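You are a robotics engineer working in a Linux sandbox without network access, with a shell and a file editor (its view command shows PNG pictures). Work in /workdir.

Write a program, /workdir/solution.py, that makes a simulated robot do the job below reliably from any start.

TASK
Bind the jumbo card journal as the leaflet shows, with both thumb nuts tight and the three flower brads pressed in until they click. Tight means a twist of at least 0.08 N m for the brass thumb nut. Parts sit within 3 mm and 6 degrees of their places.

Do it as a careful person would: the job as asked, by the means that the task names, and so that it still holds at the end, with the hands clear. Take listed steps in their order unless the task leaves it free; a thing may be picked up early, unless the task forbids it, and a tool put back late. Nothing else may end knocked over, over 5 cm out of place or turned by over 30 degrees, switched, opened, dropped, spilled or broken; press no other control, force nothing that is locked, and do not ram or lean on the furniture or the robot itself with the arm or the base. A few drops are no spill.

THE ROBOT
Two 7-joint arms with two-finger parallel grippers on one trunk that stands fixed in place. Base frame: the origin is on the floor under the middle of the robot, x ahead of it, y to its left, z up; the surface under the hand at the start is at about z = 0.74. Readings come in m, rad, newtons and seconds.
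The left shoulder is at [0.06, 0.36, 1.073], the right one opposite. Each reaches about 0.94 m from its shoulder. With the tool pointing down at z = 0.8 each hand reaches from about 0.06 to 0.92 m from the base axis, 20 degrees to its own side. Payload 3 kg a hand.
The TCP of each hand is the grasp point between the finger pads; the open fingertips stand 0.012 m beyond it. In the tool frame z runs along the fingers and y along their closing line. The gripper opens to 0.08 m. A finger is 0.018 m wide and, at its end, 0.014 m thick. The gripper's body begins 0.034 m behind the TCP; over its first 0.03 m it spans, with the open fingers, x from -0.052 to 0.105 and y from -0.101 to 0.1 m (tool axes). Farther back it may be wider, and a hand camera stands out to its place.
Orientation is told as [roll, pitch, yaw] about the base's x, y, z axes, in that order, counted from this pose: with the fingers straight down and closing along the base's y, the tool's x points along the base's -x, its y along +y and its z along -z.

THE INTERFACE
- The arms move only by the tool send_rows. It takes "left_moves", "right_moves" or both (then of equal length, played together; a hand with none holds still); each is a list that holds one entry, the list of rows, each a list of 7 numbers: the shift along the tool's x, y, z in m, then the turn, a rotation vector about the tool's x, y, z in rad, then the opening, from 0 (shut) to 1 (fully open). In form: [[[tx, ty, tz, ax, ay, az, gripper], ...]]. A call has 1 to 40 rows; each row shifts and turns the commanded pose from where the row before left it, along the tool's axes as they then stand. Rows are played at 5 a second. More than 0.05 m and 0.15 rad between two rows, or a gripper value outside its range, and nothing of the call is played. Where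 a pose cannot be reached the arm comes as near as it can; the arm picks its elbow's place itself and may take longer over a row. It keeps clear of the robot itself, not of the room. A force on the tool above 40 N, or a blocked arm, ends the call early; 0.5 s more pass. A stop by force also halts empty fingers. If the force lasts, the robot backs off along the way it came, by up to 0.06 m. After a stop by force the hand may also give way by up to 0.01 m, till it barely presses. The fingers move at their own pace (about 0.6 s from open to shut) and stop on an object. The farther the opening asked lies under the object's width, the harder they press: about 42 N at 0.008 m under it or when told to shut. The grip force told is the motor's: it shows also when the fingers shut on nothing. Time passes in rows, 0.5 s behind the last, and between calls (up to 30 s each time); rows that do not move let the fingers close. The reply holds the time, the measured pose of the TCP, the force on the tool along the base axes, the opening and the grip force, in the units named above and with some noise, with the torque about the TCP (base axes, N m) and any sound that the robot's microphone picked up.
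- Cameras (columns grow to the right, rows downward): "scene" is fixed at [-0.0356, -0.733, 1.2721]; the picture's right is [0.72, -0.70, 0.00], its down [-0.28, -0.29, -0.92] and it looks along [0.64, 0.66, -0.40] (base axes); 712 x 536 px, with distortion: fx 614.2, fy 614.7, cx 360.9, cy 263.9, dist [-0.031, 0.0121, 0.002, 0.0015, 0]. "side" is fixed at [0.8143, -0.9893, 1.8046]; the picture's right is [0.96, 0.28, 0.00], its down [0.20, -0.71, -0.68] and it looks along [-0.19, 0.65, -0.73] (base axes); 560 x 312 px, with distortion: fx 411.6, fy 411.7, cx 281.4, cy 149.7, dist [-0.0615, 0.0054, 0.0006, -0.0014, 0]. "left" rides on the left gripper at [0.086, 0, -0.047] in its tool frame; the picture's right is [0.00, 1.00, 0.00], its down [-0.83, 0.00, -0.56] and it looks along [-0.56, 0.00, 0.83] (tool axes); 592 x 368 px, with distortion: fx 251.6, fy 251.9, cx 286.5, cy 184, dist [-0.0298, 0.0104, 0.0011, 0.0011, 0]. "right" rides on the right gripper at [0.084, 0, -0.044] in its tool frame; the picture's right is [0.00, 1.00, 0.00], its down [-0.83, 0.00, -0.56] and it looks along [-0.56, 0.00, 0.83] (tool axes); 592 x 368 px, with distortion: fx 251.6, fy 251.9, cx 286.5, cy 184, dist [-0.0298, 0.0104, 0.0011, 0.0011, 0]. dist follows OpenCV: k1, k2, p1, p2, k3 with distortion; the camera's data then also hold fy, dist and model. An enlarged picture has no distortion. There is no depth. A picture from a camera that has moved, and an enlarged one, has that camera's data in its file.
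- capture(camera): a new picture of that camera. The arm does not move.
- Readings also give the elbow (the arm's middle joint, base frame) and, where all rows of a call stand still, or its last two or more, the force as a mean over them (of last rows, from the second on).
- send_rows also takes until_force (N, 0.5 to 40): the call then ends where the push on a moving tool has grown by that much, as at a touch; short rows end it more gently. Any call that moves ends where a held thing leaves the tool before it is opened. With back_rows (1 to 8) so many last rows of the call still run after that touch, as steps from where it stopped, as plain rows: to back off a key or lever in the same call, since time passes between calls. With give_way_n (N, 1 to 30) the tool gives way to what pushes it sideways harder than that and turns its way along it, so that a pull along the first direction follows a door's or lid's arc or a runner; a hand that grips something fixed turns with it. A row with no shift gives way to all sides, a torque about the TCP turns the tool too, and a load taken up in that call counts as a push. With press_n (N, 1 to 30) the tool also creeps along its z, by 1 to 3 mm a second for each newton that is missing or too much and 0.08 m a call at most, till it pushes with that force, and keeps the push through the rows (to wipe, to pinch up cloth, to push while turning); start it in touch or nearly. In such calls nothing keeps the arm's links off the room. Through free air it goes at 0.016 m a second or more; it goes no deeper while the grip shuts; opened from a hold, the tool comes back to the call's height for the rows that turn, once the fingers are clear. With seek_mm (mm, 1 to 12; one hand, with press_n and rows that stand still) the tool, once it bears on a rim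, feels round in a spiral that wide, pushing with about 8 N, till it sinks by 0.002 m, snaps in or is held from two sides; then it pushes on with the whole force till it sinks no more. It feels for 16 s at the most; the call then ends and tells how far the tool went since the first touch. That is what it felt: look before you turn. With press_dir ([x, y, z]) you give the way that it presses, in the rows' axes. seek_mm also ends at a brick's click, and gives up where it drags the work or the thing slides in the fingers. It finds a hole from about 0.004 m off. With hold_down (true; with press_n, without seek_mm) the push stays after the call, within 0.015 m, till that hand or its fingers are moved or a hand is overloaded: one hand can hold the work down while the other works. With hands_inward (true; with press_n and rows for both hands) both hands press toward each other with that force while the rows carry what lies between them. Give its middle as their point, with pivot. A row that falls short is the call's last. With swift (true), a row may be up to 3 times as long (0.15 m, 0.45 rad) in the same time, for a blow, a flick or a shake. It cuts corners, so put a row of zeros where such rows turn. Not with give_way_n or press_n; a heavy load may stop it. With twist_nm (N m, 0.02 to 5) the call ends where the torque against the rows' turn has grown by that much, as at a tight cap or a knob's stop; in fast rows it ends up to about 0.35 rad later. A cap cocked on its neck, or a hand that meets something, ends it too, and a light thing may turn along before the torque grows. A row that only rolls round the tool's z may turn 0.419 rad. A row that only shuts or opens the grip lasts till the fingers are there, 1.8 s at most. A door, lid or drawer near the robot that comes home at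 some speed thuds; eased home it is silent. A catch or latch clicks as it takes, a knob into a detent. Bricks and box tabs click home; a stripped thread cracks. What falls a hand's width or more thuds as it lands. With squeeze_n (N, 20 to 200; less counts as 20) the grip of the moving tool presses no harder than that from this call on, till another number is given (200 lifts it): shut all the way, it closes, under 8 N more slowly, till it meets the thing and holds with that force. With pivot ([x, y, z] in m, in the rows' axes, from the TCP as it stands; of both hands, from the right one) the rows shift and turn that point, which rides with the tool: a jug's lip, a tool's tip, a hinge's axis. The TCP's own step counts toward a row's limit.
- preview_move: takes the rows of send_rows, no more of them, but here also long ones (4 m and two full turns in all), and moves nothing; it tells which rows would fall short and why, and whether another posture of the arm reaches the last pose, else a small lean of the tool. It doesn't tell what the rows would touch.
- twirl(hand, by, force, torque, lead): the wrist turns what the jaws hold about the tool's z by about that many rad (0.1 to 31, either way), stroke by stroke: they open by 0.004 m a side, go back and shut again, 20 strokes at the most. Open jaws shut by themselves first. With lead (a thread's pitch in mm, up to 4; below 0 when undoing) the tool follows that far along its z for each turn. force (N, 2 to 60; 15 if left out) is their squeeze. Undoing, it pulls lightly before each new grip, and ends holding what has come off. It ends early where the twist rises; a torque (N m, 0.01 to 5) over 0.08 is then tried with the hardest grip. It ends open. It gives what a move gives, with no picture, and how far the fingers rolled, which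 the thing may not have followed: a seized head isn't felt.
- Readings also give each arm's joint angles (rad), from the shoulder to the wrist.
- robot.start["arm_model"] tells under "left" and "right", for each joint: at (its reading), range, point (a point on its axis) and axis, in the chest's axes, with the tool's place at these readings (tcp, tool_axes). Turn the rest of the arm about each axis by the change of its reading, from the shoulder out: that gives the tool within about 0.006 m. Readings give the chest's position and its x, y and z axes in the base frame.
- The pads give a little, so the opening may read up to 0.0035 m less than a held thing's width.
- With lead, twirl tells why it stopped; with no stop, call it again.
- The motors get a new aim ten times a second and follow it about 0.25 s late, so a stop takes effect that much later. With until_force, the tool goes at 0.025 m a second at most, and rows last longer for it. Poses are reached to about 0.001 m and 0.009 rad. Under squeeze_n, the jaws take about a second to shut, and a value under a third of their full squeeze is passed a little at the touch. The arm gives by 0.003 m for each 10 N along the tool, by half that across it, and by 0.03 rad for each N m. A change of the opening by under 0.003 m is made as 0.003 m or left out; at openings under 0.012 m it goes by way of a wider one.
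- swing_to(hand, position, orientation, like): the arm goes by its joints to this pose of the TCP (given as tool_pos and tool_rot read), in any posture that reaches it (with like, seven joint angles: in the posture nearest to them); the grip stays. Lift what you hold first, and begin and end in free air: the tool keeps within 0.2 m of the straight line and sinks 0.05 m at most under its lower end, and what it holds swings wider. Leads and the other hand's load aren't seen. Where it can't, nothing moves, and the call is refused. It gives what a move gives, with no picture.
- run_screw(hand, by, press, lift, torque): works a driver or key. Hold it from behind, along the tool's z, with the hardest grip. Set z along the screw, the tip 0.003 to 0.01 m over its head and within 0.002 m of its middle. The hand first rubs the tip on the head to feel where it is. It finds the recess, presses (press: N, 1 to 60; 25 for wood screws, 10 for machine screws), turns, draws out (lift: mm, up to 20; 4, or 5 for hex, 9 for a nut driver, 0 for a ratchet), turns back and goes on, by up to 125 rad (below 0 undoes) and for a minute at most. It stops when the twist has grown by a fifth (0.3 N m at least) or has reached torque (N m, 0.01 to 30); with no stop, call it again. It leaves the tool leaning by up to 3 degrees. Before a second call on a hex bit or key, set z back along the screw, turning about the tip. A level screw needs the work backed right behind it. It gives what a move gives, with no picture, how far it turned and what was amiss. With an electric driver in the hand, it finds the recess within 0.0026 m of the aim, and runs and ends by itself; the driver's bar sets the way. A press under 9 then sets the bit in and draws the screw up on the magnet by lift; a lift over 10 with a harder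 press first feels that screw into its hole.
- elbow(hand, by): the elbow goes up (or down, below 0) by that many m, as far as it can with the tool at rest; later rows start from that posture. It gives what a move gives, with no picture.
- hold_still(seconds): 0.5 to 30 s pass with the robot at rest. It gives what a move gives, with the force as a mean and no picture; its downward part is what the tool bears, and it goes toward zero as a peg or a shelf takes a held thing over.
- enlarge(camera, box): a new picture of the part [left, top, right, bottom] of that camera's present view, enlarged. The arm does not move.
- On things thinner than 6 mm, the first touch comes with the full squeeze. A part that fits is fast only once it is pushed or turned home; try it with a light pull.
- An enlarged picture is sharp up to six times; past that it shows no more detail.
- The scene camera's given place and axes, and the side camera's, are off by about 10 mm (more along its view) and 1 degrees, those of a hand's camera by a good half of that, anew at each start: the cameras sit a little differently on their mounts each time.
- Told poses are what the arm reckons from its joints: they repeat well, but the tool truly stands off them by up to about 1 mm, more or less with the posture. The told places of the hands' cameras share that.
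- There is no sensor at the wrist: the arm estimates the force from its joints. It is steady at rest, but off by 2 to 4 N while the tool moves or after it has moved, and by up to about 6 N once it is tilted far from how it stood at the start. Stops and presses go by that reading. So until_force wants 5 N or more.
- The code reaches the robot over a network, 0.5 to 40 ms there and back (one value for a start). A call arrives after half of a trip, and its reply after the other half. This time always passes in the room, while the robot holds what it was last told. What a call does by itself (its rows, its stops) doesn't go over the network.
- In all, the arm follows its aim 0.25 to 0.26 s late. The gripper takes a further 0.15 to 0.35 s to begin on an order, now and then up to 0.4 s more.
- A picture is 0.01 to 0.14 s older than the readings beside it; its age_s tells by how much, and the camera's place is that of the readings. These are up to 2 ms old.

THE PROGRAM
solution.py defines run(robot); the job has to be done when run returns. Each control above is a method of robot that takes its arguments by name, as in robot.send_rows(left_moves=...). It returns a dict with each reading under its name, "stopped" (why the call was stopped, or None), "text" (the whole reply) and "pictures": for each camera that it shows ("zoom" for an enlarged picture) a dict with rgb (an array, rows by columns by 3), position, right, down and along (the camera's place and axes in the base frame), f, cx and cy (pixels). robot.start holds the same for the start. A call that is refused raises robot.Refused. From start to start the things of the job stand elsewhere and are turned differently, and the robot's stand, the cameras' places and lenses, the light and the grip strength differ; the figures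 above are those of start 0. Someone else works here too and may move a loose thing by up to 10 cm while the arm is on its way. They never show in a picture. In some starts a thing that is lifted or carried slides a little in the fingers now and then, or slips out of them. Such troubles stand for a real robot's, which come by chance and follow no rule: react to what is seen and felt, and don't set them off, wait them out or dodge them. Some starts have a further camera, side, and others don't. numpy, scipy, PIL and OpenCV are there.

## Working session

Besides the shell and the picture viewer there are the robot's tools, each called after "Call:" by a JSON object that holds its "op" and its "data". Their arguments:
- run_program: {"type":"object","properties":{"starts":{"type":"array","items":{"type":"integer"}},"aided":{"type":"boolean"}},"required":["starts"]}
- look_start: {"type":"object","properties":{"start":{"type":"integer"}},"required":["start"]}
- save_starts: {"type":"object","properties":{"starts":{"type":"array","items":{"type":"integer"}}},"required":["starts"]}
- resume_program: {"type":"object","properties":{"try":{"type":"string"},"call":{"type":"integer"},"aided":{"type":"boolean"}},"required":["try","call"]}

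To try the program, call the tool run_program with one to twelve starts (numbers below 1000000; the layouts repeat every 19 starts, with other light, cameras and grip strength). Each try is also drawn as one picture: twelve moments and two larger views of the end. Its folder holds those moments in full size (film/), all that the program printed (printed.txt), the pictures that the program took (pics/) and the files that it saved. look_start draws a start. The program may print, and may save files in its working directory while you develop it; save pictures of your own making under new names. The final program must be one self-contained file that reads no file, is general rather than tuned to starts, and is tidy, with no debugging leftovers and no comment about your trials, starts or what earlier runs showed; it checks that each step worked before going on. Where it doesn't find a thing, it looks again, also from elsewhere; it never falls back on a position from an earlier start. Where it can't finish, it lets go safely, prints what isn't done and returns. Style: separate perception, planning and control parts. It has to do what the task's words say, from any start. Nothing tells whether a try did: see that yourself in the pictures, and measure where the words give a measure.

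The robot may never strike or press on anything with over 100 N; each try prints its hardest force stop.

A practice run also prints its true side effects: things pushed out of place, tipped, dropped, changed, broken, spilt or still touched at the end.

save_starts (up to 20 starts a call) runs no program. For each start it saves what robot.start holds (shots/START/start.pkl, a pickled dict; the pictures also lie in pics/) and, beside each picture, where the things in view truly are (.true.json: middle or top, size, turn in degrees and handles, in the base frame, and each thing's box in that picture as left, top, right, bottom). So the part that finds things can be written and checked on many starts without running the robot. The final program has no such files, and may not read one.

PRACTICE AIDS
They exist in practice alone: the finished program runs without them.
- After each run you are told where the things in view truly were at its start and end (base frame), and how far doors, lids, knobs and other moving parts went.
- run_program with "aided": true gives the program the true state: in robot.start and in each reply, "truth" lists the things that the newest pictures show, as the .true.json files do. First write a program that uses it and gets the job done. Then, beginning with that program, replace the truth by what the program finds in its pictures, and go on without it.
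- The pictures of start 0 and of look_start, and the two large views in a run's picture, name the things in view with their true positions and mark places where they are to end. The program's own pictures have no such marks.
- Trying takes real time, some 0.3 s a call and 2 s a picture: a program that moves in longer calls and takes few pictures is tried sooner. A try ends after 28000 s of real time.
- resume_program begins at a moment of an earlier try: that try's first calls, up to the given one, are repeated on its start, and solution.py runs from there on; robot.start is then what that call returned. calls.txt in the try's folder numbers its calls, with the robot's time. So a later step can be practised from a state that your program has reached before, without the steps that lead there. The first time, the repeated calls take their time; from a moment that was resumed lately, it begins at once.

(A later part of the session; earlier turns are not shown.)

```bash
cd /workdir && cat dev/build.sh && cat dev/spy.py && cat dev/drop.py && wc -l src/* dev/mock.py
```

```text
#!/bin/bash
cd /workdir; cat src/*.py > dev/sol.py; cat src/*.py "$@" > solution.py; python3 -c "import ast;ast.parse(open('solution.py').read())"


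# ---- development logging
_T0=_time.time(); _R=[None]; _KEEP=[]
def _now(): r=_R[0]; return f"@{r.n} t{r.last.get('time_s',0):.0f} w{(_time.time()-_T0)/60:.1f}"
def _ang(p): return (tool_angles(p)/DEG).round().astype(int)
def _tilt(p): return round(angle_between(p.axis,UP)/DEG,1)
def _wrap(owner,name,before=None,after=None):
    f=owner[name] if isinstance(owner,dict) else getattr(owner,name)
    def g(*a,**k):
        if before: before(*a,**k)
        r=f(*a,**k)
        if after: after(r,*a,**k)
        return r
    if isinstance(owner,dict): owner[name]=g
    else: setattr(owner,name,g)
_G=globals(); _VIEWS={}
def _v(r,v,picture,tool,mount,gap): v.n=_R[0].n; _VIEWS[v.n]=(v.f,v.centre,tool.R,tool.t,mount.R,mount.t,gap)
_wrap(View,'__init__',after=_v)
def _f(fit): return f's{fit.support:.2f}/{fit.count} @{_R[0].n}'
_wrap(_G,'calibrate_mount',after=lambda r,v:L('mount',mm(r.pose.t),_f(r)))
_wrap(_G,'recognise',after=lambda r,v,c,b:L(' found',r and r.kind,(r.pose.t if r else c).round(3),r and _tilt(r.pose),'@%d'%_R[0].n))
_wrap(Plan,'find_card',after=lambda r,p,k,h:L(' card',k,r.pose.t.round(3),round(r.pose.yaw/DEG),_tilt(r.pose),_f(r)))
_wrap(_G,'fit_lying_card',after=lambda r,v,p,b:L('  lying',mm(r.pose.t-p.pose.t),_tilt(r.pose),_f(r)))
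_wrap(_G,'fit_below',after=lambda r,v,p,b:L('  below',mm(r.pose.t-p.pose.t),_f(r)))
_wrap(_G,'fit_in_hand',after=lambda r,v,s,h:L('  inhand',mm(r.pose.t),'d',mm(r.pose.t-h.t),(h.R@rotation_between(h,r.pose)/DEG).round(1),_f(r)))
_wrap(_G,'fit_landmark',after=lambda r,v,s,p,b:L('  mark',mm(r.pose.t-p),_f(r)))
_wrap(_G,'fit_on_seat',after=lambda r,v,s,p,b:L('  seat',mm(r.pose.t-p.t),'z',round(r.pose.t[2]*1e3,1),_tilt(r.pose),_f(r)))
_wrap(Lookout,'survey',before=lambda s,st:L('SURVEY',_now()))
_wrap(Handling,'lower',after=lambda r,s,p:L('  lower',r,mm(s.hand.pose.t-p[-1].t),s.hand.reading('contact_force'),'gap',round(s.hand.gap*1e3,1)))
_wrap(Hand,'shut',after=lambda r,h,q:L('  shut',round(h.gap*1e3,1),mm(h.pose.t-h.aim.t)))
_wrap(Hand,'wind',after=lambda r,h,*a:L('  wind',_now(),mm(h.pose.t-h.aim.t)))
_wrap(Hand,'move',after=lambda r,h,*a,**k:k.get('until_force',0)>20 and L('  press',mm(h.pose.t-a[-1].t),h.push))
_wrap(Job,'carry_out',before=lambda j,st,t:L(' try',t.part.pose.t.round(3),_tilt(t.part.pose),'LR'[t.grasp.side<0],'final' if t.final else 'stage',_ang(t.grasp.tool),_ang(t.place),f'c{t.cost:.1f}',_now()))
def _save(j,name):
    P=lambda ps:[(p.kind,p.pose.R,p.pose.t) for p in ps]; s=j.scene
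    pickle.dump(dict(n=_R[0].n,m={k:(h.mount.R,h.mount.t) for k,h in j.arms.hands.items()},B=(s.board.R,s.board.t),loose=P(s.loose),fitted=P(s.fitted)),open(name,'wb')); pickle.dump(_VIEWS,open('views.pkl','wb'))
def _load(j,name):
    d=pickle.load(open(name,'rb')); s=j.scene; s.set_board(Pose(*d['B'])); s.loose,s.fitted=([Part(k,Pose(R,t)) for k,R,t in d[q]] for q in('loose','fitted'))
    for k,h in j.arms.hands.items(): h.mount=Pose(*d['m'][k])
def _step(j,st): n=len(j.scene.fitted); _save(j,f'state_{n}.pkl'); L('STEP',n,st.kind,_now())
_wrap(Job,'do_step',before=_step)
_H=[None]
_wrap(Hand,'send',before=lambda h,*a,**k:_H.__setitem__(0,h))
_wrap(Job,'square_up',before=lambda j:(_save(j,'state_20.pkl'),L('SQUARE',_now())))
_wrap(_G,'straighten_cover',before=lambda a,s,t:L('  straighten',mm(s.t-t.t),(s.yaw-t.yaw)/DEG,_now()))
_wrap(Likeness,'guesses',after=lambda r,l,v:L('  guesses',len(r),r and r[0].t.round(3),r and _tilt(r[0])))
def _mishap(s,*a): L('  MISHAP',*a,_now(),*([mm(h.pose.t-h.aim.t),h.reading('contact_force'),h.reading('joint angles')] if (h:=_H[0]) and ('met' in a[0] or 'arrive' in a[0] or 'stopped' in a[0]) else [])); Exception.__init__(s,*a)
Mishap.__init__=_mishap
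_run=run
def run(robot):
    _R[0]=Spy(robot)
    try: _run(_R[0])
    except Exception: L('CRASH',traceback.format_exc()); print('CRASH')
    L('END',_now()); pickle.dump(_VIEWS,open('views.pkl','wb'))


# ---- development: let go of parts on the way, to exercise the recovery
_DROP=[None]; _RNG=[None]; _P={Card:0.5,Round:0.22,Brad:0.35}
def _arm_drop(r,h,q):
    if _RNG[0] is None: _RNG[0]=np.random.default_rng(int(abs(h.mount.t[0])*1e8))
    s=_CUR[0]; _CUR[0]=None
    _DROP[0]=[int(_RNG[0].integers(4,24)),s.grasp.width] if s and _RNG[0].random()<_P[type(s.shape)] else None
_CUR=[None]
_wrap(Handling,'pick',before=lambda s:_CUR.__setitem__(0,s))
_wrap(Hand,'shut',after=_arm_drop)
_send=Hand.send
def _dsend(h,rows,**k):
    d=_DROP[0]
    if d and h.opening!=0: _DROP[0]=d=None
    if d and d[0]<len(rows):
        _DROP[0]=None; n=d[0]; rows=rows[:n]+[r[:6]+[(d[1]+0.008)/FULL_GAP] for r in rows[n:n+4]]
        _send(h,rows); L('  DROP',n,h.pose.t.round(3)); r=dict(_send(h,[h.row()]*2)); r['stopped']='dropped'; return r
    if d: d[0]-=len(rows)
    return _send(h,rows,**k)
Hand.send=_dsend
    34 src/00_head.py
   210 src/10_geometry.py
   163 src/15_kit.py
   178 src/20_views.py
   168 src/22_survey.py
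    92 src/24_parts.py
   111 src/26_fits.py
   134 src/30_paths.py
   184 src/32_grasps.py
   131 src/34_steps.py
   150 src/40_hand.py
    55 src/42_arms.py
   173 src/44_lookout.py
   239 src/46_handling.py
    99 src/50_job.py
    67 dev/mock.py
  2188 total
```

```bash
cd /workdir && cat dev/mock.py && cat dev/log.py
```

```text
"""logic-only mock: python3 dev/mock.py LAYOUT SEED P_TROUBLE ; perception is replaced by truth"""
import sys,os,time; sys.path[:0]=['/workdir/dev','/workdir']
import numpy as np, solution as S
from solution import *
import e_plan
lay,seed,ptr=int(sys.argv[1]),int(sys.argv[2]),float(sys.argv[3]); rng=np.random.default_rng(seed)
B,P=e_plan.scene(lay); B=Pose(B.R,B.t); W=[Part(p.kind,Pose(p.pose.R,p.pose.t)) for p in P]
for k,n in (KIT-Counter(p.kind for p in W)).items():
    for i in range(n): W.append(Part(k,Pose(t=(0.4,rng.uniform(-.4,.4),0.74+SHAPES[k].foot))))
for k,n in (Counter(p.kind for p in W)-KIT).items():
    for i in range(n): W.remove([p for p in W if p.kind==k][-1])
FIX=[x.moved(B) for x in FIXTURES]; os.makedirs(f'/tmp/mock/{lay}',exist_ok=True); os.chdir(f'/tmp/mock/{lay}')
def rest(p):
    a=p.pose.axis; t=angle_between(a,UP)/DEG
    n=UP if t<45 else -UP if t>135 else unit(a*(1,1,0)); v=np.cross(a,n); q=p.pose.turned(unit(v)*angle_between(a,n),p.pose.t)
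    z=0.75 if FIX[1].distance(np.r_[q.t[:2],.745])<0 else .74; p.pose=q.raised(z-q(p.shape.points)[:,2].min())
class R:
    class Refused(Exception): pass
    def __init__(s): s.T={'left':tool_pose((.664,.13,1.05)),'right':tool_pose((.52,-.36,1.07))}; s.g={'left':.08,'right':.08}; s.held={}; s.t=0; s.clicked=set(); s.start=s.rd()
    def rd(s,**k):
        d=dict(time_s=s.t,stopped=None,text='')
        for h,T in s.T.items(): d.update({h+'_tool_pos':T.t,h+'_tool_rot':tool_angles(T),h+'_finger_gap':s.g[h],h+'_contact_force':[0,0,0],h+'_joint angles':[0]*7})
        return {**d,**k}
    def capture(s,camera): return {'pictures':{camera:dict(rgb=np.zeros((368,592,3),np.uint8),f=251,cx=290,cy=184)}}
    def enlarge(s,camera,box): assert all(type(b) is int for b in box) and box[2]<=592 and box[3]<=368 and min(box)>=0,box; s.cam=camera; return {'pictures':{'zoom':dict(rgb=np.zeros((8,8,3),np.uint8),f=251,cx=4,cy=4)}}
    def twirl(s,hand,by,**k): s.t+=14; return s.rd(stopped='the twist at the wrist rose to the torque asked for')
    def send_rows(s,left_moves=None,right_moves=None,**k):
        h='left' if left_moves else 'right'; rows=(left_moves or right_moves)[0]; assert 0<len(rows)<=40; s.t+=.5; ex={}; side=1 if h=='left' else -1
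        for r in rows:
            r=np.array(r); assert np.linalg.norm(r[:3])<=.05 and np.linalg.norm(r[3:6])<=(.419 if not r[:5].any() else .15),r
            T=s.T[h]=s.T[h]@Pose(turn(r[3:6]),r[:3]); s.t+=.2; g=r[6]*.08
            if stretch(side,T)>.719 or abs(wrist_turn(side,T))>2.85: L('!! out of reach',stretch(side,T),wrist_turn(side,T))
            if hand_clearance(FIX,T,round(s.g[h],3),.001)[0]<-.003: L('!! collision',T.t)
            if h in s.held:
                p,H=s.held[h]; p.pose=T@H
                if p.shape is NUT and r[5]>.3: p.pose=p.pose.at_height(max(p.pose.t[2]-r[5]*.000127,.8147)); s.held[h]=p,T.inv()@p.pose
                if g>s.g[h]+.001:
                    del s.held[h]; s.g[h]=g
                    if np.linalg.norm((p.pose.t-B.t)[:2])>.065: rest(p)
                    elif p.shape is BEAD: p.pose=p.pose.at_height(max([.7524]+[q.pose.t[2] for q in W if isinstance(q.shape,Card) and np.linalg.norm((q.pose.t-B.t)[:2])<.01])+BEAD.foot)
                elif np.linalg.norm(r[:3])>.01 and rng.random()<ptr/10:
                    del s.held[h]; s.g[h]=g; p.pose=p.pose.shifted(rng.normal(size=3)*.015); rest(p); return s.rd(stopped='left the tool')
                elif np.linalg.norm(r[:3])>.01 and rng.random()<ptr/10: s.held[h]=p,H.turned((0,rng.normal()*.1,0),H.t).shifted(rng.normal(size=3)*(.002,0,.001))
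            else:
                for p in W:
                    q=T.inv()(p.pose(p.shape.handle.pose.t)); w=2*np.abs((T.inv()@p.pose).R[1])@(p.shape.handle.half*(1,1,0)) if isinstance(p.shape,Card) else 2*p.shape.radius
                    if abs(q[0])<.018 and abs(q[1])<s.g[h]/2-w/2 and -.002<q[2]<.017 and g<w<s.g[h]: s.held[h]=p,(T.inv()@p.pose).shifted((0,-q[1],0)); g=w-.001
                    elif p.shape is BRAD and s.g[h]==0 and np.linalg.norm(q)<.008 and p not in s.clicked: s.clicked.add(p); ex['heard']='snap'
                    elif .06<np.linalg.norm(q)<.1 and np.linalg.norm((p.pose.t-B.t)[:2])>.07 and rng.random()<ptr/300: p.pose=p.pose.shifted(np.r_[-.05,rng.normal()*.03,0]); rest(p); L('!! moved',p.kind)
                s.g[h]=g
        return s.rd(**ex)
robot=R()
def truth_fit(shape,pose,tol):
    c=[p for p in W if p.shape is shape and np.linalg.norm(p.pose.t-pose.t)<tol]
    return Fit(right_way_up(c[0]),.9,99) if c else Fit(pose,.2,99)
class FP:
    def __init__(s,g): pass
    def find_board(s): return B
    def find_card(s,k,*a): return Fit([p for p in W if p.kind==k][0].pose,.9,99)
    def find_spots(s,sol): return [(p.pose.t+.002,.9) for p in W if isinstance(p.shape,Round)]
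def rec(v,c,b):
    q=[p for p in W if isinstance(p.shape,Round) and np.abs(p.pose.t-c).max()<.011]; return Part(q[0].kind,q[0].pose) if q else None
def inh(v,sh,held):
    p,H=s=robot.held[robot.cam]; return Fit(Pose(frame_about(-H.axis),H.t) if sh.reversible and H.axis@held.axis<0 else H,.9,99)
S.Plan=FP; S.recognise=rec; S.calibrate_mount=lambda v:Fit(nominal_mount(),1,99); S.fit_lying_card=lambda v,p,b:truth_fit(p.shape,p.pose,.008); S.fit_below=lambda v,p,b:truth_fit(p.shape,p.pose,.003)
S.fit_in_hand=inh; S.fit_landmark=lambda v,s,p,b:Fit(Pose(t=p),.9,99); S.fit_on_seat=lambda v,s,p,b:truth_fit(s,p,.005)
t0=time.time(); S.run(robot); print(lay,'robot s',round(robot.t),'cpu',round(time.time()-t0)); os.system("grep -E -A14 'CRASH' log.txt; grep -E '!!|MISHAP' log.txt | cut -c1-38 | sort | uniq -c | sort -rn | head -8")
import pickle,time as _time,traceback
LOGF=None
def L(*a):
    print(*[np.round(x,4).tolist() if isinstance(x,np.ndarray) else round(float(x),3) if isinstance(x,(float,np.floating)) else x for x in a],file=LOGF,flush=True)
def mm(v): return (np.asarray(v)*1e3).round(2)
class Spy:
    def __init__(s,robot):
        global LOGF
        LOGF=open('log.txt','w'); s.r=robot; s.n=0; s.seen=set(); s.tf=open('truth.txt','w'); s.last=robot.start; s.truth=robot.start.get('truth')
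    def __getattr__(s,k):
        f=getattr(s.r,k)
        if k in('start','Refused'): return f
        def g(**kw):
            s.n+=1; r=f(**kw)
            if r.get('truth'):
                s.truth=r['truth']
                for e in s.truth:
                    key=(tuple(e.get('centre') or ()),e.get('tilt'),e.get('yaw'))
                    if key not in s.seen: s.seen.add(key); print(s.n,e.get('name'),*key,file=s.tf,flush=True)
            if k not in('enlarge','capture','preview_move'):
                extra={q:v for q,v in r.items() if not q.startswith(('left','right','chest','stopped in')) and q not in('text','pictures','truth','time_s','stops so far') and v}
                if extra or k!='send_rows': L('   #',s.n,k,{q:v for q,v in kw.items() if 'moves' not in q},str(extra)[:125])
                s.last=r
            return r
        return g
```

```bash
cd /workdir && sed -i "s/_wrap(_G,'fit_lying_card',after=lambda r,v,p,b:/_wrap(_G,'fit_lying_card',after=lambda r,v,p,b,*a:/" dev/spy.py && sed -i "s/S.fit_lying_card=lambda v,p,b:/S.fit_lying_card=lambda v,p,b,*a:/" dev/mock.py && dev/build.sh dev/log.py dev/spy.py && python3 dev/mock.py 0 1 0 2>&1 | tail -20
```

```text
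The journal is bound: both nuts are tight and the three brads have clicked.
0 robot s 937 cpu 21
```

```bash
cd /workdir && cat src/00_head.py src/15_kit.py src/34_steps.py src/40_hand.py src/42_arms.py
```

```text
"""Bind the jumbo card journal: stack beads and pages on the posts, fit the cover, the nuts and the brads."""

from collections import Counter, namedtuple
from contextlib import suppress
from dataclasses import dataclass
from functools import cached_property, lru_cache
from itertools import product

import cv2
import numpy as np
from scipy.spatial.transform import Rotation

# ----------------------------------------------------------------------------
# Dimensions of the robot and of the kit (metres, radians)
# ----------------------------------------------------------------------------

MM = 1e-3
DEG = np.pi / 180
UP = np.array([0.0, 0.0, 1.0])
TABLE_Z = 0.74

TOOL_DOWN = np.diag([-1.0, 1.0, -1.0])
SHOULDER = np.array([0.06, 0.36, 1.073])
FULL_GAP = 0.08
FINGERTIP = 0.012
CAMERA_PLACE = np.array([85.8, 0.0, -47.5]) * MM
CAMERA_TILT = 0.5977
# Outline of a finger pad as the hand camera sees it: tool x, depth behind the gripping face, tool z.
PAD_OUTLINE = MM * np.array([
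    (9.27, 7.8, -6.32), (9.16, 9.32, -6.04), (9.01, 9.39, 8.05), (7.5, 8.25, 10.7), (7.03, 0, 10.88),
    (5.0, 0, 11.7), (2.42, 0, 11.82), (-0.5, 1.3, 11.93), (-2.2, 0, 11.84), (-5.42, 0, 11.57),
    (-7.92, 0, 9.79), (-8.7, 0, 5.5), (-8.3, 1.39, 3.0), (-8.55, 0, 0.8), (-8.43, 0, -5.66), (-8.38, 8.23, -5.92)])


# ----------------------------------------------------------------------------
# Models of the hand and of the kit (sizes in millimetres)
# ----------------------------------------------------------------------------

def finger_solids(gap):
    segments = (((-9, 0, -6), (9, 14.5, 12)), ((-10, 8, -14), (10, 21, -6)), ((-10.5, 11, -36), (10.5, 27, -14)))
    return [box(*(np.array(segment) + (0, gap / MM / 2, 0)) * (1, side, 1)) for segment in segments for side in (-1, 1)]


@lru_cache(maxsize=None)
def finger_points(gap):
    """Points on the fingers, close together round the tips."""
    rim = np.vstack([np.linspace(a, b, int(np.linalg.norm((b - a)[::2]) / (2.5 * MM)) + 1, endpoint=False)
                     for a, b in zip(PAD_OUTLINE[1:14], PAD_OUTLINE[2:15])]) * (1, 0, 1)
    tips = [(rim + (0, gap / 2 + depth * MM, 0)) * (1, side, 1) for depth in (0, 5, 10, 14.5) for side in (-1, 1)]
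    return np.vstack(tips + [solid.surface(8 * MM) for solid in finger_solids(gap)[2:]])


PALM_POINTS = np.vstack([box(low, high).surface(spacing * MM) for low, high, spacing in (
    ((-20, -100, -34), (20, 100, -34), 8), ((-31, -102, -110), (31, 102, -50), 30), ((-52, -16, -80), (-30, 16, -46), 12),
    ((40, -30, -49), (96, 30, -49), 10), ((100, -30, -90), (112, 30, -70), 15), ((-50, -50, -250), (50, 50, -130), 50))])


class Round:
    """A turned part. Its z points up once it is fitted; its origin is the middle of the first drum, the one to grip."""

    def __init__(self, drums, rings, brass):
        self.solids = [drum(*sizes) for sizes in drums]
        self.rings = np.vstack([circle_edge((0, 0, z * MM), radius * MM, int(12 + 3 * radius)) for radius, z in rings])
        self.reversible = len(drums) == 1
        self.handle = self.solids[0]
        self.radius, _, self.half_height = self.handle.half
        self.foot = -min(low for _, low, _ in drums) * MM
        self.points = np.vstack([solid.surface(4 * MM) for solid in self.solids])
        self.skin = self.handle.surface(2.6 * MM)
        self.brass = np.full(len(self.skin), brass)

    def jaw_lines(self, pose, along):
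        """Lines (direction, middle, width) along which the jaws can close; along is a level direction to include."""
        level = unit(np.cross(UP if abs(pose.axis[2]) < np.cos(4 * DEG) else along, pose.axis))
        return [(turn(pose.axis * spin) @ level, pose.t, 2 * self.radius) for spin in np.arange(0, 360, 15) * DEG]

    def silhouette(self, eye):
        return [flank_edge(solid, eye, int(1.6 * solid.half[2] / MM)) for solid in self.solids]

    def outline(self, eye):
        outline = np.vstack([self.rings] + self.silhouette(eye))
        return outline[in_sight(self.solids, eye, outline[:, :3])]


class Brad(Round):
    """A brass head with a rounded upper edge and a flower on top, on a pin."""

    def __init__(self):
        super().__init__([(7.95, -3, 3), (1.46, -9, -3)], [(7.95, -3), (6.77, 4.2)], True)
        self.brass = (self.skin[:, 2] < self.half_height) | (np.hypot(*self.skin.T[:2]) > 7 * MM)

    def silhouette(self, eye):
        edge = circle_edge((0, 0, self.half_height), 6.75 * MM, 36)
        outward, sight = unit(edge[:, :3] * (1, 1, 0)), eye - edge[:, :3]
        slope = np.arctan(-(outward * sight).sum(1) / sight[:, 2])
        edge[:, :3] += 1.2 * MM * (np.cos(slope)[:, None] * outward + np.sin(slope)[:, None] * UP)
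        return super().silhouette(eye) + [edge[slope > 0]]


class Card:
    """A page or a cover. Its origin is the middle of its upper face, its y points to the spine."""

    reversible = False

    def __init__(self, length, width, thickness, block, panel, holes, posts=()):
        x, y = length / 2, width / 2
        self.foot = thickness * MM
        self.sheet = box((-x, -y, -thickness), (x, y, 0))
        self.handle = box((block[0], block[2], 0), (block[1], block[3], 8.4))
        self.posts = [drum(2.45, 0, POST_HEIGHT / MM - 1.8, *post[:2] / MM) for post in posts]
        self.solids = [self.sheet, self.handle] + self.posts
        self.marks = np.vstack([rectangle_edge(-x, x, -y, y, 0, 16), rectangle_edge(*panel, 0, 14),
                                rectangle_edge(*block, 8.4, 7)]
                               + [circle_edge(centre, radius * MM, 16) for centre, radius in holes])
        self.points = np.vstack([self.sheet.surface(10 * MM), self.handle.surface(10 * MM)])

    def jaw_lines(self, pose, _along):
        """Lines across the block; jaws that close off its middle slide the card along."""
        offsets = MM * np.array([(0, 0), (0, -10), (0, 10), (-16, 0), (16, 0)])
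        return [(sign * pose.R[:, k], pose(self.handle.pose.t) + pose.R[:, [k, 1 - k]] @ offset, 2 * self.handle.half[k])
                for k, sign, offset in product((0, 1), (-1, 1), offsets)]

    def outline(self, eye):
        outline = np.vstack([self.marks] + [flank_edge(post, eye, 12) for post in self.posts])
        return outline[in_sight(self.solids[1:], eye, outline[:, :3])]


class Post:
    """The threaded end of a binding post. Its origin is the middle of its tip."""

    solids = [drum(2.49, -11, -1.8), drum(2.38, -35, -12)]

    def outline(self, eye):
        outline = np.vstack([circle_edge((0, 0, 0), 1.5 * MM, 14), circle_edge((0, 0, -1.8 * MM), 2.49 * MM, 20)]
                            + [flank_edge(solid, eye, 12) for solid in self.solids])
        return outline[(outline[:, 2] != -1.8 * MM) | (outline[:, :2] @ eye[:2] < 0)]


class Hole:
    """The rim of a hole for a brad."""

    @staticmethod
    def outline(_eye):
        return circle_edge((0, 0, 0), 2.1 * MM, 28)


POST_HEIGHT = 63.4 * MM
BEAD_HEIGHT = 9 * MM
THREAD_LENGTH = 8 * MM
SHOULDER_DEPTH = 12 * MM
THREAD_PITCH = 0.8 * MM
POSTS = MM * np.array([(36, 42.5, 0), (-36, 42.5, 0)])
BRAD_HOLES = MM * np.array([(-41, 13.9, 0), (-41, -11.1, 0), (-41, -36.1, 0)])

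BEAD = Round([(7.47, -4.47, 4.47)], [(7.47, 4.47), (7.47, -4.47), (3.05, 4.47), (3.05, -4.47)], False)
NUT = Round([(10.2, -3.7, 3.7), (6.43, -6.85, -3.7), (9.0, 3.7, 5.3)],
            [(10.2, 3.7), (10.2, -3.7), (9.0, 5.3), (6.43, -6.85), (2.8, -6.85)], True)
BRAD, POST, HOLE = Brad(), Post(), Hole()
PAGE = Card(124, 104, 1.5, (-15, 15, -20, 10), (-48.15, 44.25, -39.7, 28.05), [(post, 3.35) for post in POSTS])
COVER = Card(130, 108, 2.4, (-15, 15, -28, 12), (-26.6, 56, -46.2, 25),
             [(post, 3.1) for post in POSTS] + [(hole, 2.1) for hole in BRAD_HOLES])
BACK_COVER = Card(130, 108, 2.4, (-15, 15, -20, 10), (-26.6, 56, -46.2, 25), [], POSTS)

# The work board has its origin in the middle of its upper face, under the jig.
BOARD_Z = TABLE_Z + 0.01
BOARD = box((-150, -370, -10), (150, 370, 0))
TABLE = box((-405, -600, -60), (390, 600, -10))
HOLDER = box((-127, -358, 0), (-103, -237, 10))
COVER_REST = box((7, -204, 0), (137, -96, 8))
LEAFLET = box((0, -211, -5), (150, 211, 330)).moved(Pose(turn((0, 31 * DEG, 0)), (0.173, 0, -0.006)))
BRACKETS = [box(np.multiply(low, (sx, sy, 1)), (73.5 * sx, 62.5 * sy, 5))
            for low in ((41.5, 54.5, 0), (65.5, 30.5, 0)) for sx in (-1, 1) for sy in (-1, 1)]
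FIXTURES = [TABLE, BOARD, HOLDER, COVER_REST, LEAFLET] + BRACKETS

SHAPES = {"brown bead": BEAD, "white bead": BEAD, "nut": NUT, "brad": BRAD, "front cover": COVER,
          "green page": PAGE, "pink page": PAGE, "yellow page": PAGE, "blue page": PAGE}
LAYERS = (("brown bead", "green page"), ("white bead", "pink page"), ("brown bead", "yellow page"),
          ("white bead", "blue page"), ("brown bead", "front cover"))
# Hues as log(red / green) and log(blue / green), against the grey of the table.
CARD_HUES = {"green page": (-0.22, -0.45), "pink page": (0.36, 0.11), "yellow page": (0.17, -0.78),
             "blue page": (-0.22, 0.29), "front cover": (-0.6, 0.06)}


@dataclass(eq=False)
class Part:
    kind: str
    pose: Pose

    @property
    def shape(self):
        return SHAPES[self.kind]

    @property
    def solids(self):
        return [solid.moved(self.pose) for solid in self.shape.solids]


# ----------------------------------------------------------------------------
# Planning: the leaflet's steps and what is known of the table
# ----------------------------------------------------------------------------

DEEPEST_BEAD_CARRY = 30 * MM
NUT_DROP = 4 * MM
BRAD_STANDOFF = 2 * MM

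# A step's seat, where its part rests until it is fastened, and its landmarks are given in the frame of the back cover.
Step = namedtuple("Step", "kind seat landmark points")


def leaflet_steps():
    tips, level, steps = POSTS + POST_HEIGHT * UP, 0.0, []
    for bead, card in LAYERS:
        steps += [Step(bead, post + (level + BEAD.foot) * UP, POST, tip[None]) for post, tip in zip(POSTS, tips)]
        level += BEAD_HEIGHT + SHAPES[card].foot
        steps.append(Step(card, level * UP, POST, tips))
    steps += [Step("nut", tip + (NUT.foot - NUT_DROP) * UP, POST, tip[None]) for tip in tips]
    holes = BRAD_HOLES + level * UP
    return steps + [Step("brad", hole + (BRAD.half_height + BRAD_STANDOFF) * UP, HOLE, hole[None]) for hole in holes]


STEPS = leaflet_steps()
KIT = Counter(step.kind for step in STEPS)

# Heights over a part's seat: where its foot meets the post or hole, between which it may catch, where it is let go.
Descent = namedtuple("Descent", "entry catch clear release")


def plan_descent(step):
    shape = SHAPES[step.kind]
    entry = step.points[0, 2] + shape.foot - step.seat[2]
    if shape in (NUT, BRAD):
        return Descent(entry, entry, entry - 3 * MM, entry - 3 * MM if shape is BRAD else 0.0)
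    release = max(entry - shape.foot - DEEPEST_BEAD_CARRY, 0.0) if shape is BEAD else 0.0
    return Descent(entry, entry - SHOULDER_DEPTH + MM, max(entry - SHOULDER_DEPTH - 3 * MM, 0.0), release)


def aligned_seat(step, jig, measured):
    """The step's seat in the base frame, given where its landmarks were measured."""
    expected = jig(step.points)
    seat = (jig @ Pose(t=step.seat)).shifted(measured.mean(0) - expected.mean(0))
    if len(measured) == 1:
        return seat
    yaws = [np.arctan2(*(points[0] - points[1])[1::-1]) for points in (measured, expected)]
    return seat.turned(wrap(yaws[0] - yaws[1]) * UP, measured.mean(0))


def wiggle(tool, top, bottom, radii, turns):
    """Poses that circle down over the tool pose and end in line with it again."""
    shares = np.linspace(0, 1, 5 * turns)
    angles, radius = 2 * np.pi * turns * shares, np.interp(shares, (0, 1), radii)
    shifts = np.column_stack([radius * np.cos(angles), radius * np.sin(angles), top + (bottom - top) * shares])
    return [tool.shifted(shift) for shift in shifts] + [tool.raised(bottom)]


def straight_down(tool, top, bottom, step):
    return [tool.raised(rise) for rise in np.linspace(top, bottom, int(np.ceil((top - bottom) / step)) + 1)[1:]]


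class Scene:
    """Where the board and the parts are known to be."""

    def __init__(self):
        self.board = self.jig = None
        self.fixtures, self.loose, self.fitted = [], [], []

    def set_board(self, board):
        self.board, self.jig = board, board.raised(BACK_COVER.foot)
        self.fixtures = [solid.moved(board) for solid in FIXTURES] + [solid.moved(self.jig) for solid in BACK_COVER.solids]

    def seat(self, step):
        return self.jig @ Pose(t=step.seat)

    def goal(self, step):
        """The pose in which the step's part is let go."""
        return self.seat(step).raised(plan_descent(step).release)

    def is_seated(self, step, pose):
        """Whether a part in this pose is down on the step's post or in its hole."""
        shape, offset = SHAPES[step.kind], self.seat(step).inv() @ right_way_up(Part(step.kind, pose))
        points = POSTS if isinstance(shape, Card) else np.zeros((1, 3))
        return (displacement(offset, Pose(), points) < 6 * MM and offset.t[2] < 2.5 * MM
                and angle_between(offset.axis, UP) < (20 if shape is BRAD else 6) * DEG)

    def count_as_fitted(self, step, part):
        self.loose = [other for other in self.loose if other is not part]
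        self.fitted.append(Part(step.kind, self.seat(step)))

    def solids(self, but=None):
        return self.fixtures + [solid for part in self.loose + self.fitted if part is not but for solid in part.solids]

    def solids_near(self, point, but=None):
        return [solid for solid in self.solids(but) if solid.distance(point) < 0.08]

    def missing(self):
        return KIT - Counter(part.kind for part in self.loose + self.fitted)

    def knows_part_at(self, point):
        return any(np.linalg.norm(part.pose.t - point) < 0.011
                   for part in self.loose + self.fitted if isinstance(part.shape, Round))

    def knows_card_at(self, pose):
        return any(displacement(part.pose, pose, POSTS) < 5 * MM
                   for part in self.loose + self.fitted if isinstance(part.shape, Card))

    def on_a_card(self, point):
        sheets = [part.solids[0] for part in self.loose + self.fitted if isinstance(part.shape, Card)]
        return not in_sight(sheets + [BACK_COVER.sheet.moved(self.jig)], OVERHEAD, point - 0.1 * UP)

    def fallen(self, part):
        """The part's pose after a straight fall onto what is known to be under it."""
        drops = np.arange(0, 0.4, 2 * MM)
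        points = part.pose(part.shape.points) - drops[:, None, None] * UP
        return part.pose.raised(-drops[np.argmax(clearance(self.solids(part), points, 2 * MM) < MM)])

    def choose(self, step, history, first_choice):
        """The best transfer for a step; a part that was handled already goes before the others."""
        goal = self.goal(step)
        parts = sorted((part for part in self.loose if part.kind == step.kind),
                       key=lambda part: (part is not first_choice, np.linalg.norm(part.pose.t - goal.t)))
        best = None
        for part in parts:
            bound = best.cost - 0.5 if best else np.inf
            best = plan_transfer(part, goal, self.solids(part), self.board.R[:, 0], history, bound) or best
            if best and part is first_choice:
                break
        return best


# ----------------------------------------------------------------------------
# Control: one arm with its gripper and camera
# ----------------------------------------------------------------------------

ROW_TIME = 0.2
FASTEST_ROLL = 0.41


class Mishap(Exception):
    """An attempt went wrong; another one may work."""


class Unfinished(Exception):
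    """The job cannot go on."""


class Hand:
    """Moves one arm from its measured pose to wanted poses and takes pictures with its camera."""

    def __init__(self, robot, name, readings):
        self.robot, self.name, self.readings = robot, name, readings
        self.side = 1 if name == "left" else -1
        self.mount = nominal_mount()
        self.opening = self.gap
        self.aim, self.aim_checks = self.pose, 1
        self.clicks = 0
        self.lens = robot.capture(camera=name)["pictures"][name]

    def reading(self, key):
        return self.readings[f"{self.name}_{key}"]

    @property
    def pose(self):
        return tool_pose(self.reading("tool_pos"), *self.reading("tool_rot"))

    @property
    def gap(self):
        return float(self.reading("finger_gap"))

    @property
    def push(self):
        """The upward force on the tool."""
        return float(self.reading("contact_force")[2])

    def call(self, control, **arguments):
        try:
            reply = control(**arguments)
        except self.robot.Refused as refusal:
            self.forget_aim()
            raise Mishap(f"the robot refused: {refusal}") from refusal
        self.readings.update(reply)
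        self.clicks += any(sound in str(reply.get("heard")) for sound in ("snap", "click"))
        return reply

    def row(self, step=np.zeros(6), opening=None):
        opening = self.opening if opening is None else opening
        return [float(value) for value in step] + [float(np.clip(opening / FULL_GAP, 0, 1))]

    def send(self, rows, **options):
        for first in range(0, len(rows), 40):
            reply = self.call(self.robot.send_rows, **{f"{self.name}_moves": [rows[first:first + 40]]}, **options)
            if reply["stopped"]:
                break
        return reply

    def settle(self):
        for _ in range(4):
            before = self.pose
            self.send([self.row()])
            if np.linalg.norm(self.pose(CAMERA_PLACE) - before(CAMERA_PLACE)) < 0.4 * MM:
                break

    def open_to(self, gap):
        self.opening = gap
        self.send([self.row()] * 2)

    def shut(self, squeeze):
        self.opening = 0.0
        self.send([self.row()] * 3, squeeze_n=squeeze)

    def move(self, *poses, speed=0.22, spin=0.65, **options):
        return self.follow(path_through(self.side, (self.aim,) + poses, speed * ROW_TIME, spin * ROW_TIME), **options)

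    def follow(self, path, **options):
        """Play a row for each pose of the path, and keep track of the pose that the arm is left aiming at."""
        steps = [(a, (b.t - a.t) @ a.R, rotation_between(a, b)) for a, b in zip([self.aim] + path, path)]
        reply = self.send([self.row(np.r_[shift, rotvec]) for _, shift, rotvec in steps], **options)
        self.aim, pose = path[-1], self.pose
        if reply["stopped"]:
            passed = [a @ Pose(turn(share * rotvec), share * shift) for a, shift, rotvec in steps for share in np.linspace(0, 1, 21)]
            self.aim, self.aim_checks = min(passed, key=lambda aim: separation(aim, pose)), 1
        elif not options:
            self.aim_checks = min(self.aim_checks + 1, 8) if separation(self.aim, pose) < 3 * MM else 1
            share = 1 / self.aim_checks
            self.aim = self.aim @ Pose(turn(share * rotation_between(self.aim, pose)), share * self.aim.inv()(pose.t))
        return reply

    def forget_aim(self):
        self.aim, self.aim_checks = self.pose, 1

    def wind(self, angle, width):
        """Take light hold of a round thing, roll it clockwise with a slight push, let go and roll back."""
        count = int(np.ceil(angle / FASTEST_ROLL))
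        roll, push = np.array([0, 0, 0, 0, 0, angle / count]), np.array([0, 0, 1.2 * MM, 0, 0, 0])
        forth = [self.row(step, width - 3 * MM) for step in [np.zeros(6), push] + [roll] * count]
        back = [self.row(step) for step in [np.zeros(6), -push] + [-roll] * count]
        if self.send(forth + back, squeeze_n=200)["stopped"]:
            self.forget_aim()

    def twirl(self, **options):
        reply = self.call(self.robot.twirl, hand=self.name, **options)
        self.opening = self.gap
        self.forget_aim()
        return reply

    def picture(self, box):
        return self.call(self.robot.enlarge, camera=self.name, box=[round(edge) for edge in box])["pictures"]["zoom"]

    def box_round(self, point, radius):
        """The part of the camera's picture that shows a ball given in the tool frame."""
        x, y, depth = self.mount.inv()(point)
        depth = max(depth, 0.02)
        size = np.array(self.lens["rgb"].shape[1::-1], float)
        ray = np.array([x, y]) / depth
        r2 = min(ray @ ray, 2.0)
        k1, k2 = self.lens.get("dist", (0, 0))[:2]
        middle = [self.lens["cx"], self.lens["cy"]] + self.lens["f"] * ray * (1 + k1 * r2 + k2 * r2 * r2)
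        half = size * np.clip(self.lens["f"] * radius / depth * np.hypot(1, ray[1]) / size[1], 1 / 12, 0.5)
        middle = np.clip(middle, half, size - half)
        return np.r_[middle - half, middle + half]

    def view(self, box):
        return View(self.picture(box), self.pose, self.mount, self.gap)

    def look(self, point, radius):
        return self.view(self.box_round(self.pose.inv()(point), radius))

    def look_all_over(self):
        """Enlarged views that together cover the camera's picture down to the fingers."""
        size = np.array(self.lens["rgb"].shape[1::-1])
        return [self.view(np.r_[corner * size, (corner + 0.38) * size]) for corner in grid_points((0, 0.31, 0.62), (0, 0.337))]

    def look_in_hand(self, point, radius):
        """A view of a point given in the tool frame, with the tool frame as its world."""
        return View(self.picture(self.box_round(point, radius)), Pose(), self.mount, self.gap)

    def pad_views(self):
        return [PadView(self.picture(self.box_round(pad_corners(side).mean(0), 0.019)), side) for side in (-1, 1)]


# ----------------------------------------------------------------------------
# Control: both arms in the scene
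# ----------------------------------------------------------------------------

class Arms:
    """Takes one hand at a time across the table while the other waits at its side."""

    def __init__(self, robot, scene):
        readings = dict(robot.start)
        self.hands = {1: Hand(robot, "left", readings), -1: Hand(robot, "right", readings)}
        self.scene = scene

    @property
    def clicks(self):
        return sum(hand.clicks for hand in self.hands.values())

    def nearest(self, point):
        return min(self.hands.values(), key=lambda hand: np.linalg.norm(hand.pose.t - point))

    def travel(self, hand, end, load=None):
        for _ in range(2):
            if hand.move(*plan_route(hand.side, hand.aim, end, self.scene.solids(), hand.gap, load))["stopped"]:
                raise Mishap("the hand was stopped on its way")
            hand.settle()
            if separation(hand.pose, end) < 5 * MM:
                return
        raise Mishap("the hand did not arrive")

    def park(self, hand):
        rest = tool_pose((0.45, hand.side * 0.5, 1.0), yaw=hand.side * 0.3)
        if separation(hand.pose, rest) > 0.02:
            self.travel(hand, rest)

    def take(self, side):
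        """The hand on that side, once the other is out of its way."""
        self.park(self.hands[-side])
        return self.hands[side]

    def calibrate(self):
        """Find how each hand's camera sits, from its fingers in front of different backgrounds."""
        for hand in self.hands.values():
            if hand.gap < FULL_GAP - MM:
                hand.open_to(FULL_GAP)
            views = hand.pad_views()
            for x, y in ((0.45, 0.5), (0.4, 0.3), (0.6, 0.4)):
                self.travel(hand, tool_pose((x, hand.side * y, 1.0), yaw=hand.side * 0.3))
                views = views[-2:] + hand.pad_views()
                fit = calibrate_mount(views)
                if fit.support > GOOD_SUPPORT:
                    hand.mount = fit.pose
                    break
            else:
                raise Unfinished(f"the {hand.name} camera does not show its fingers")
```

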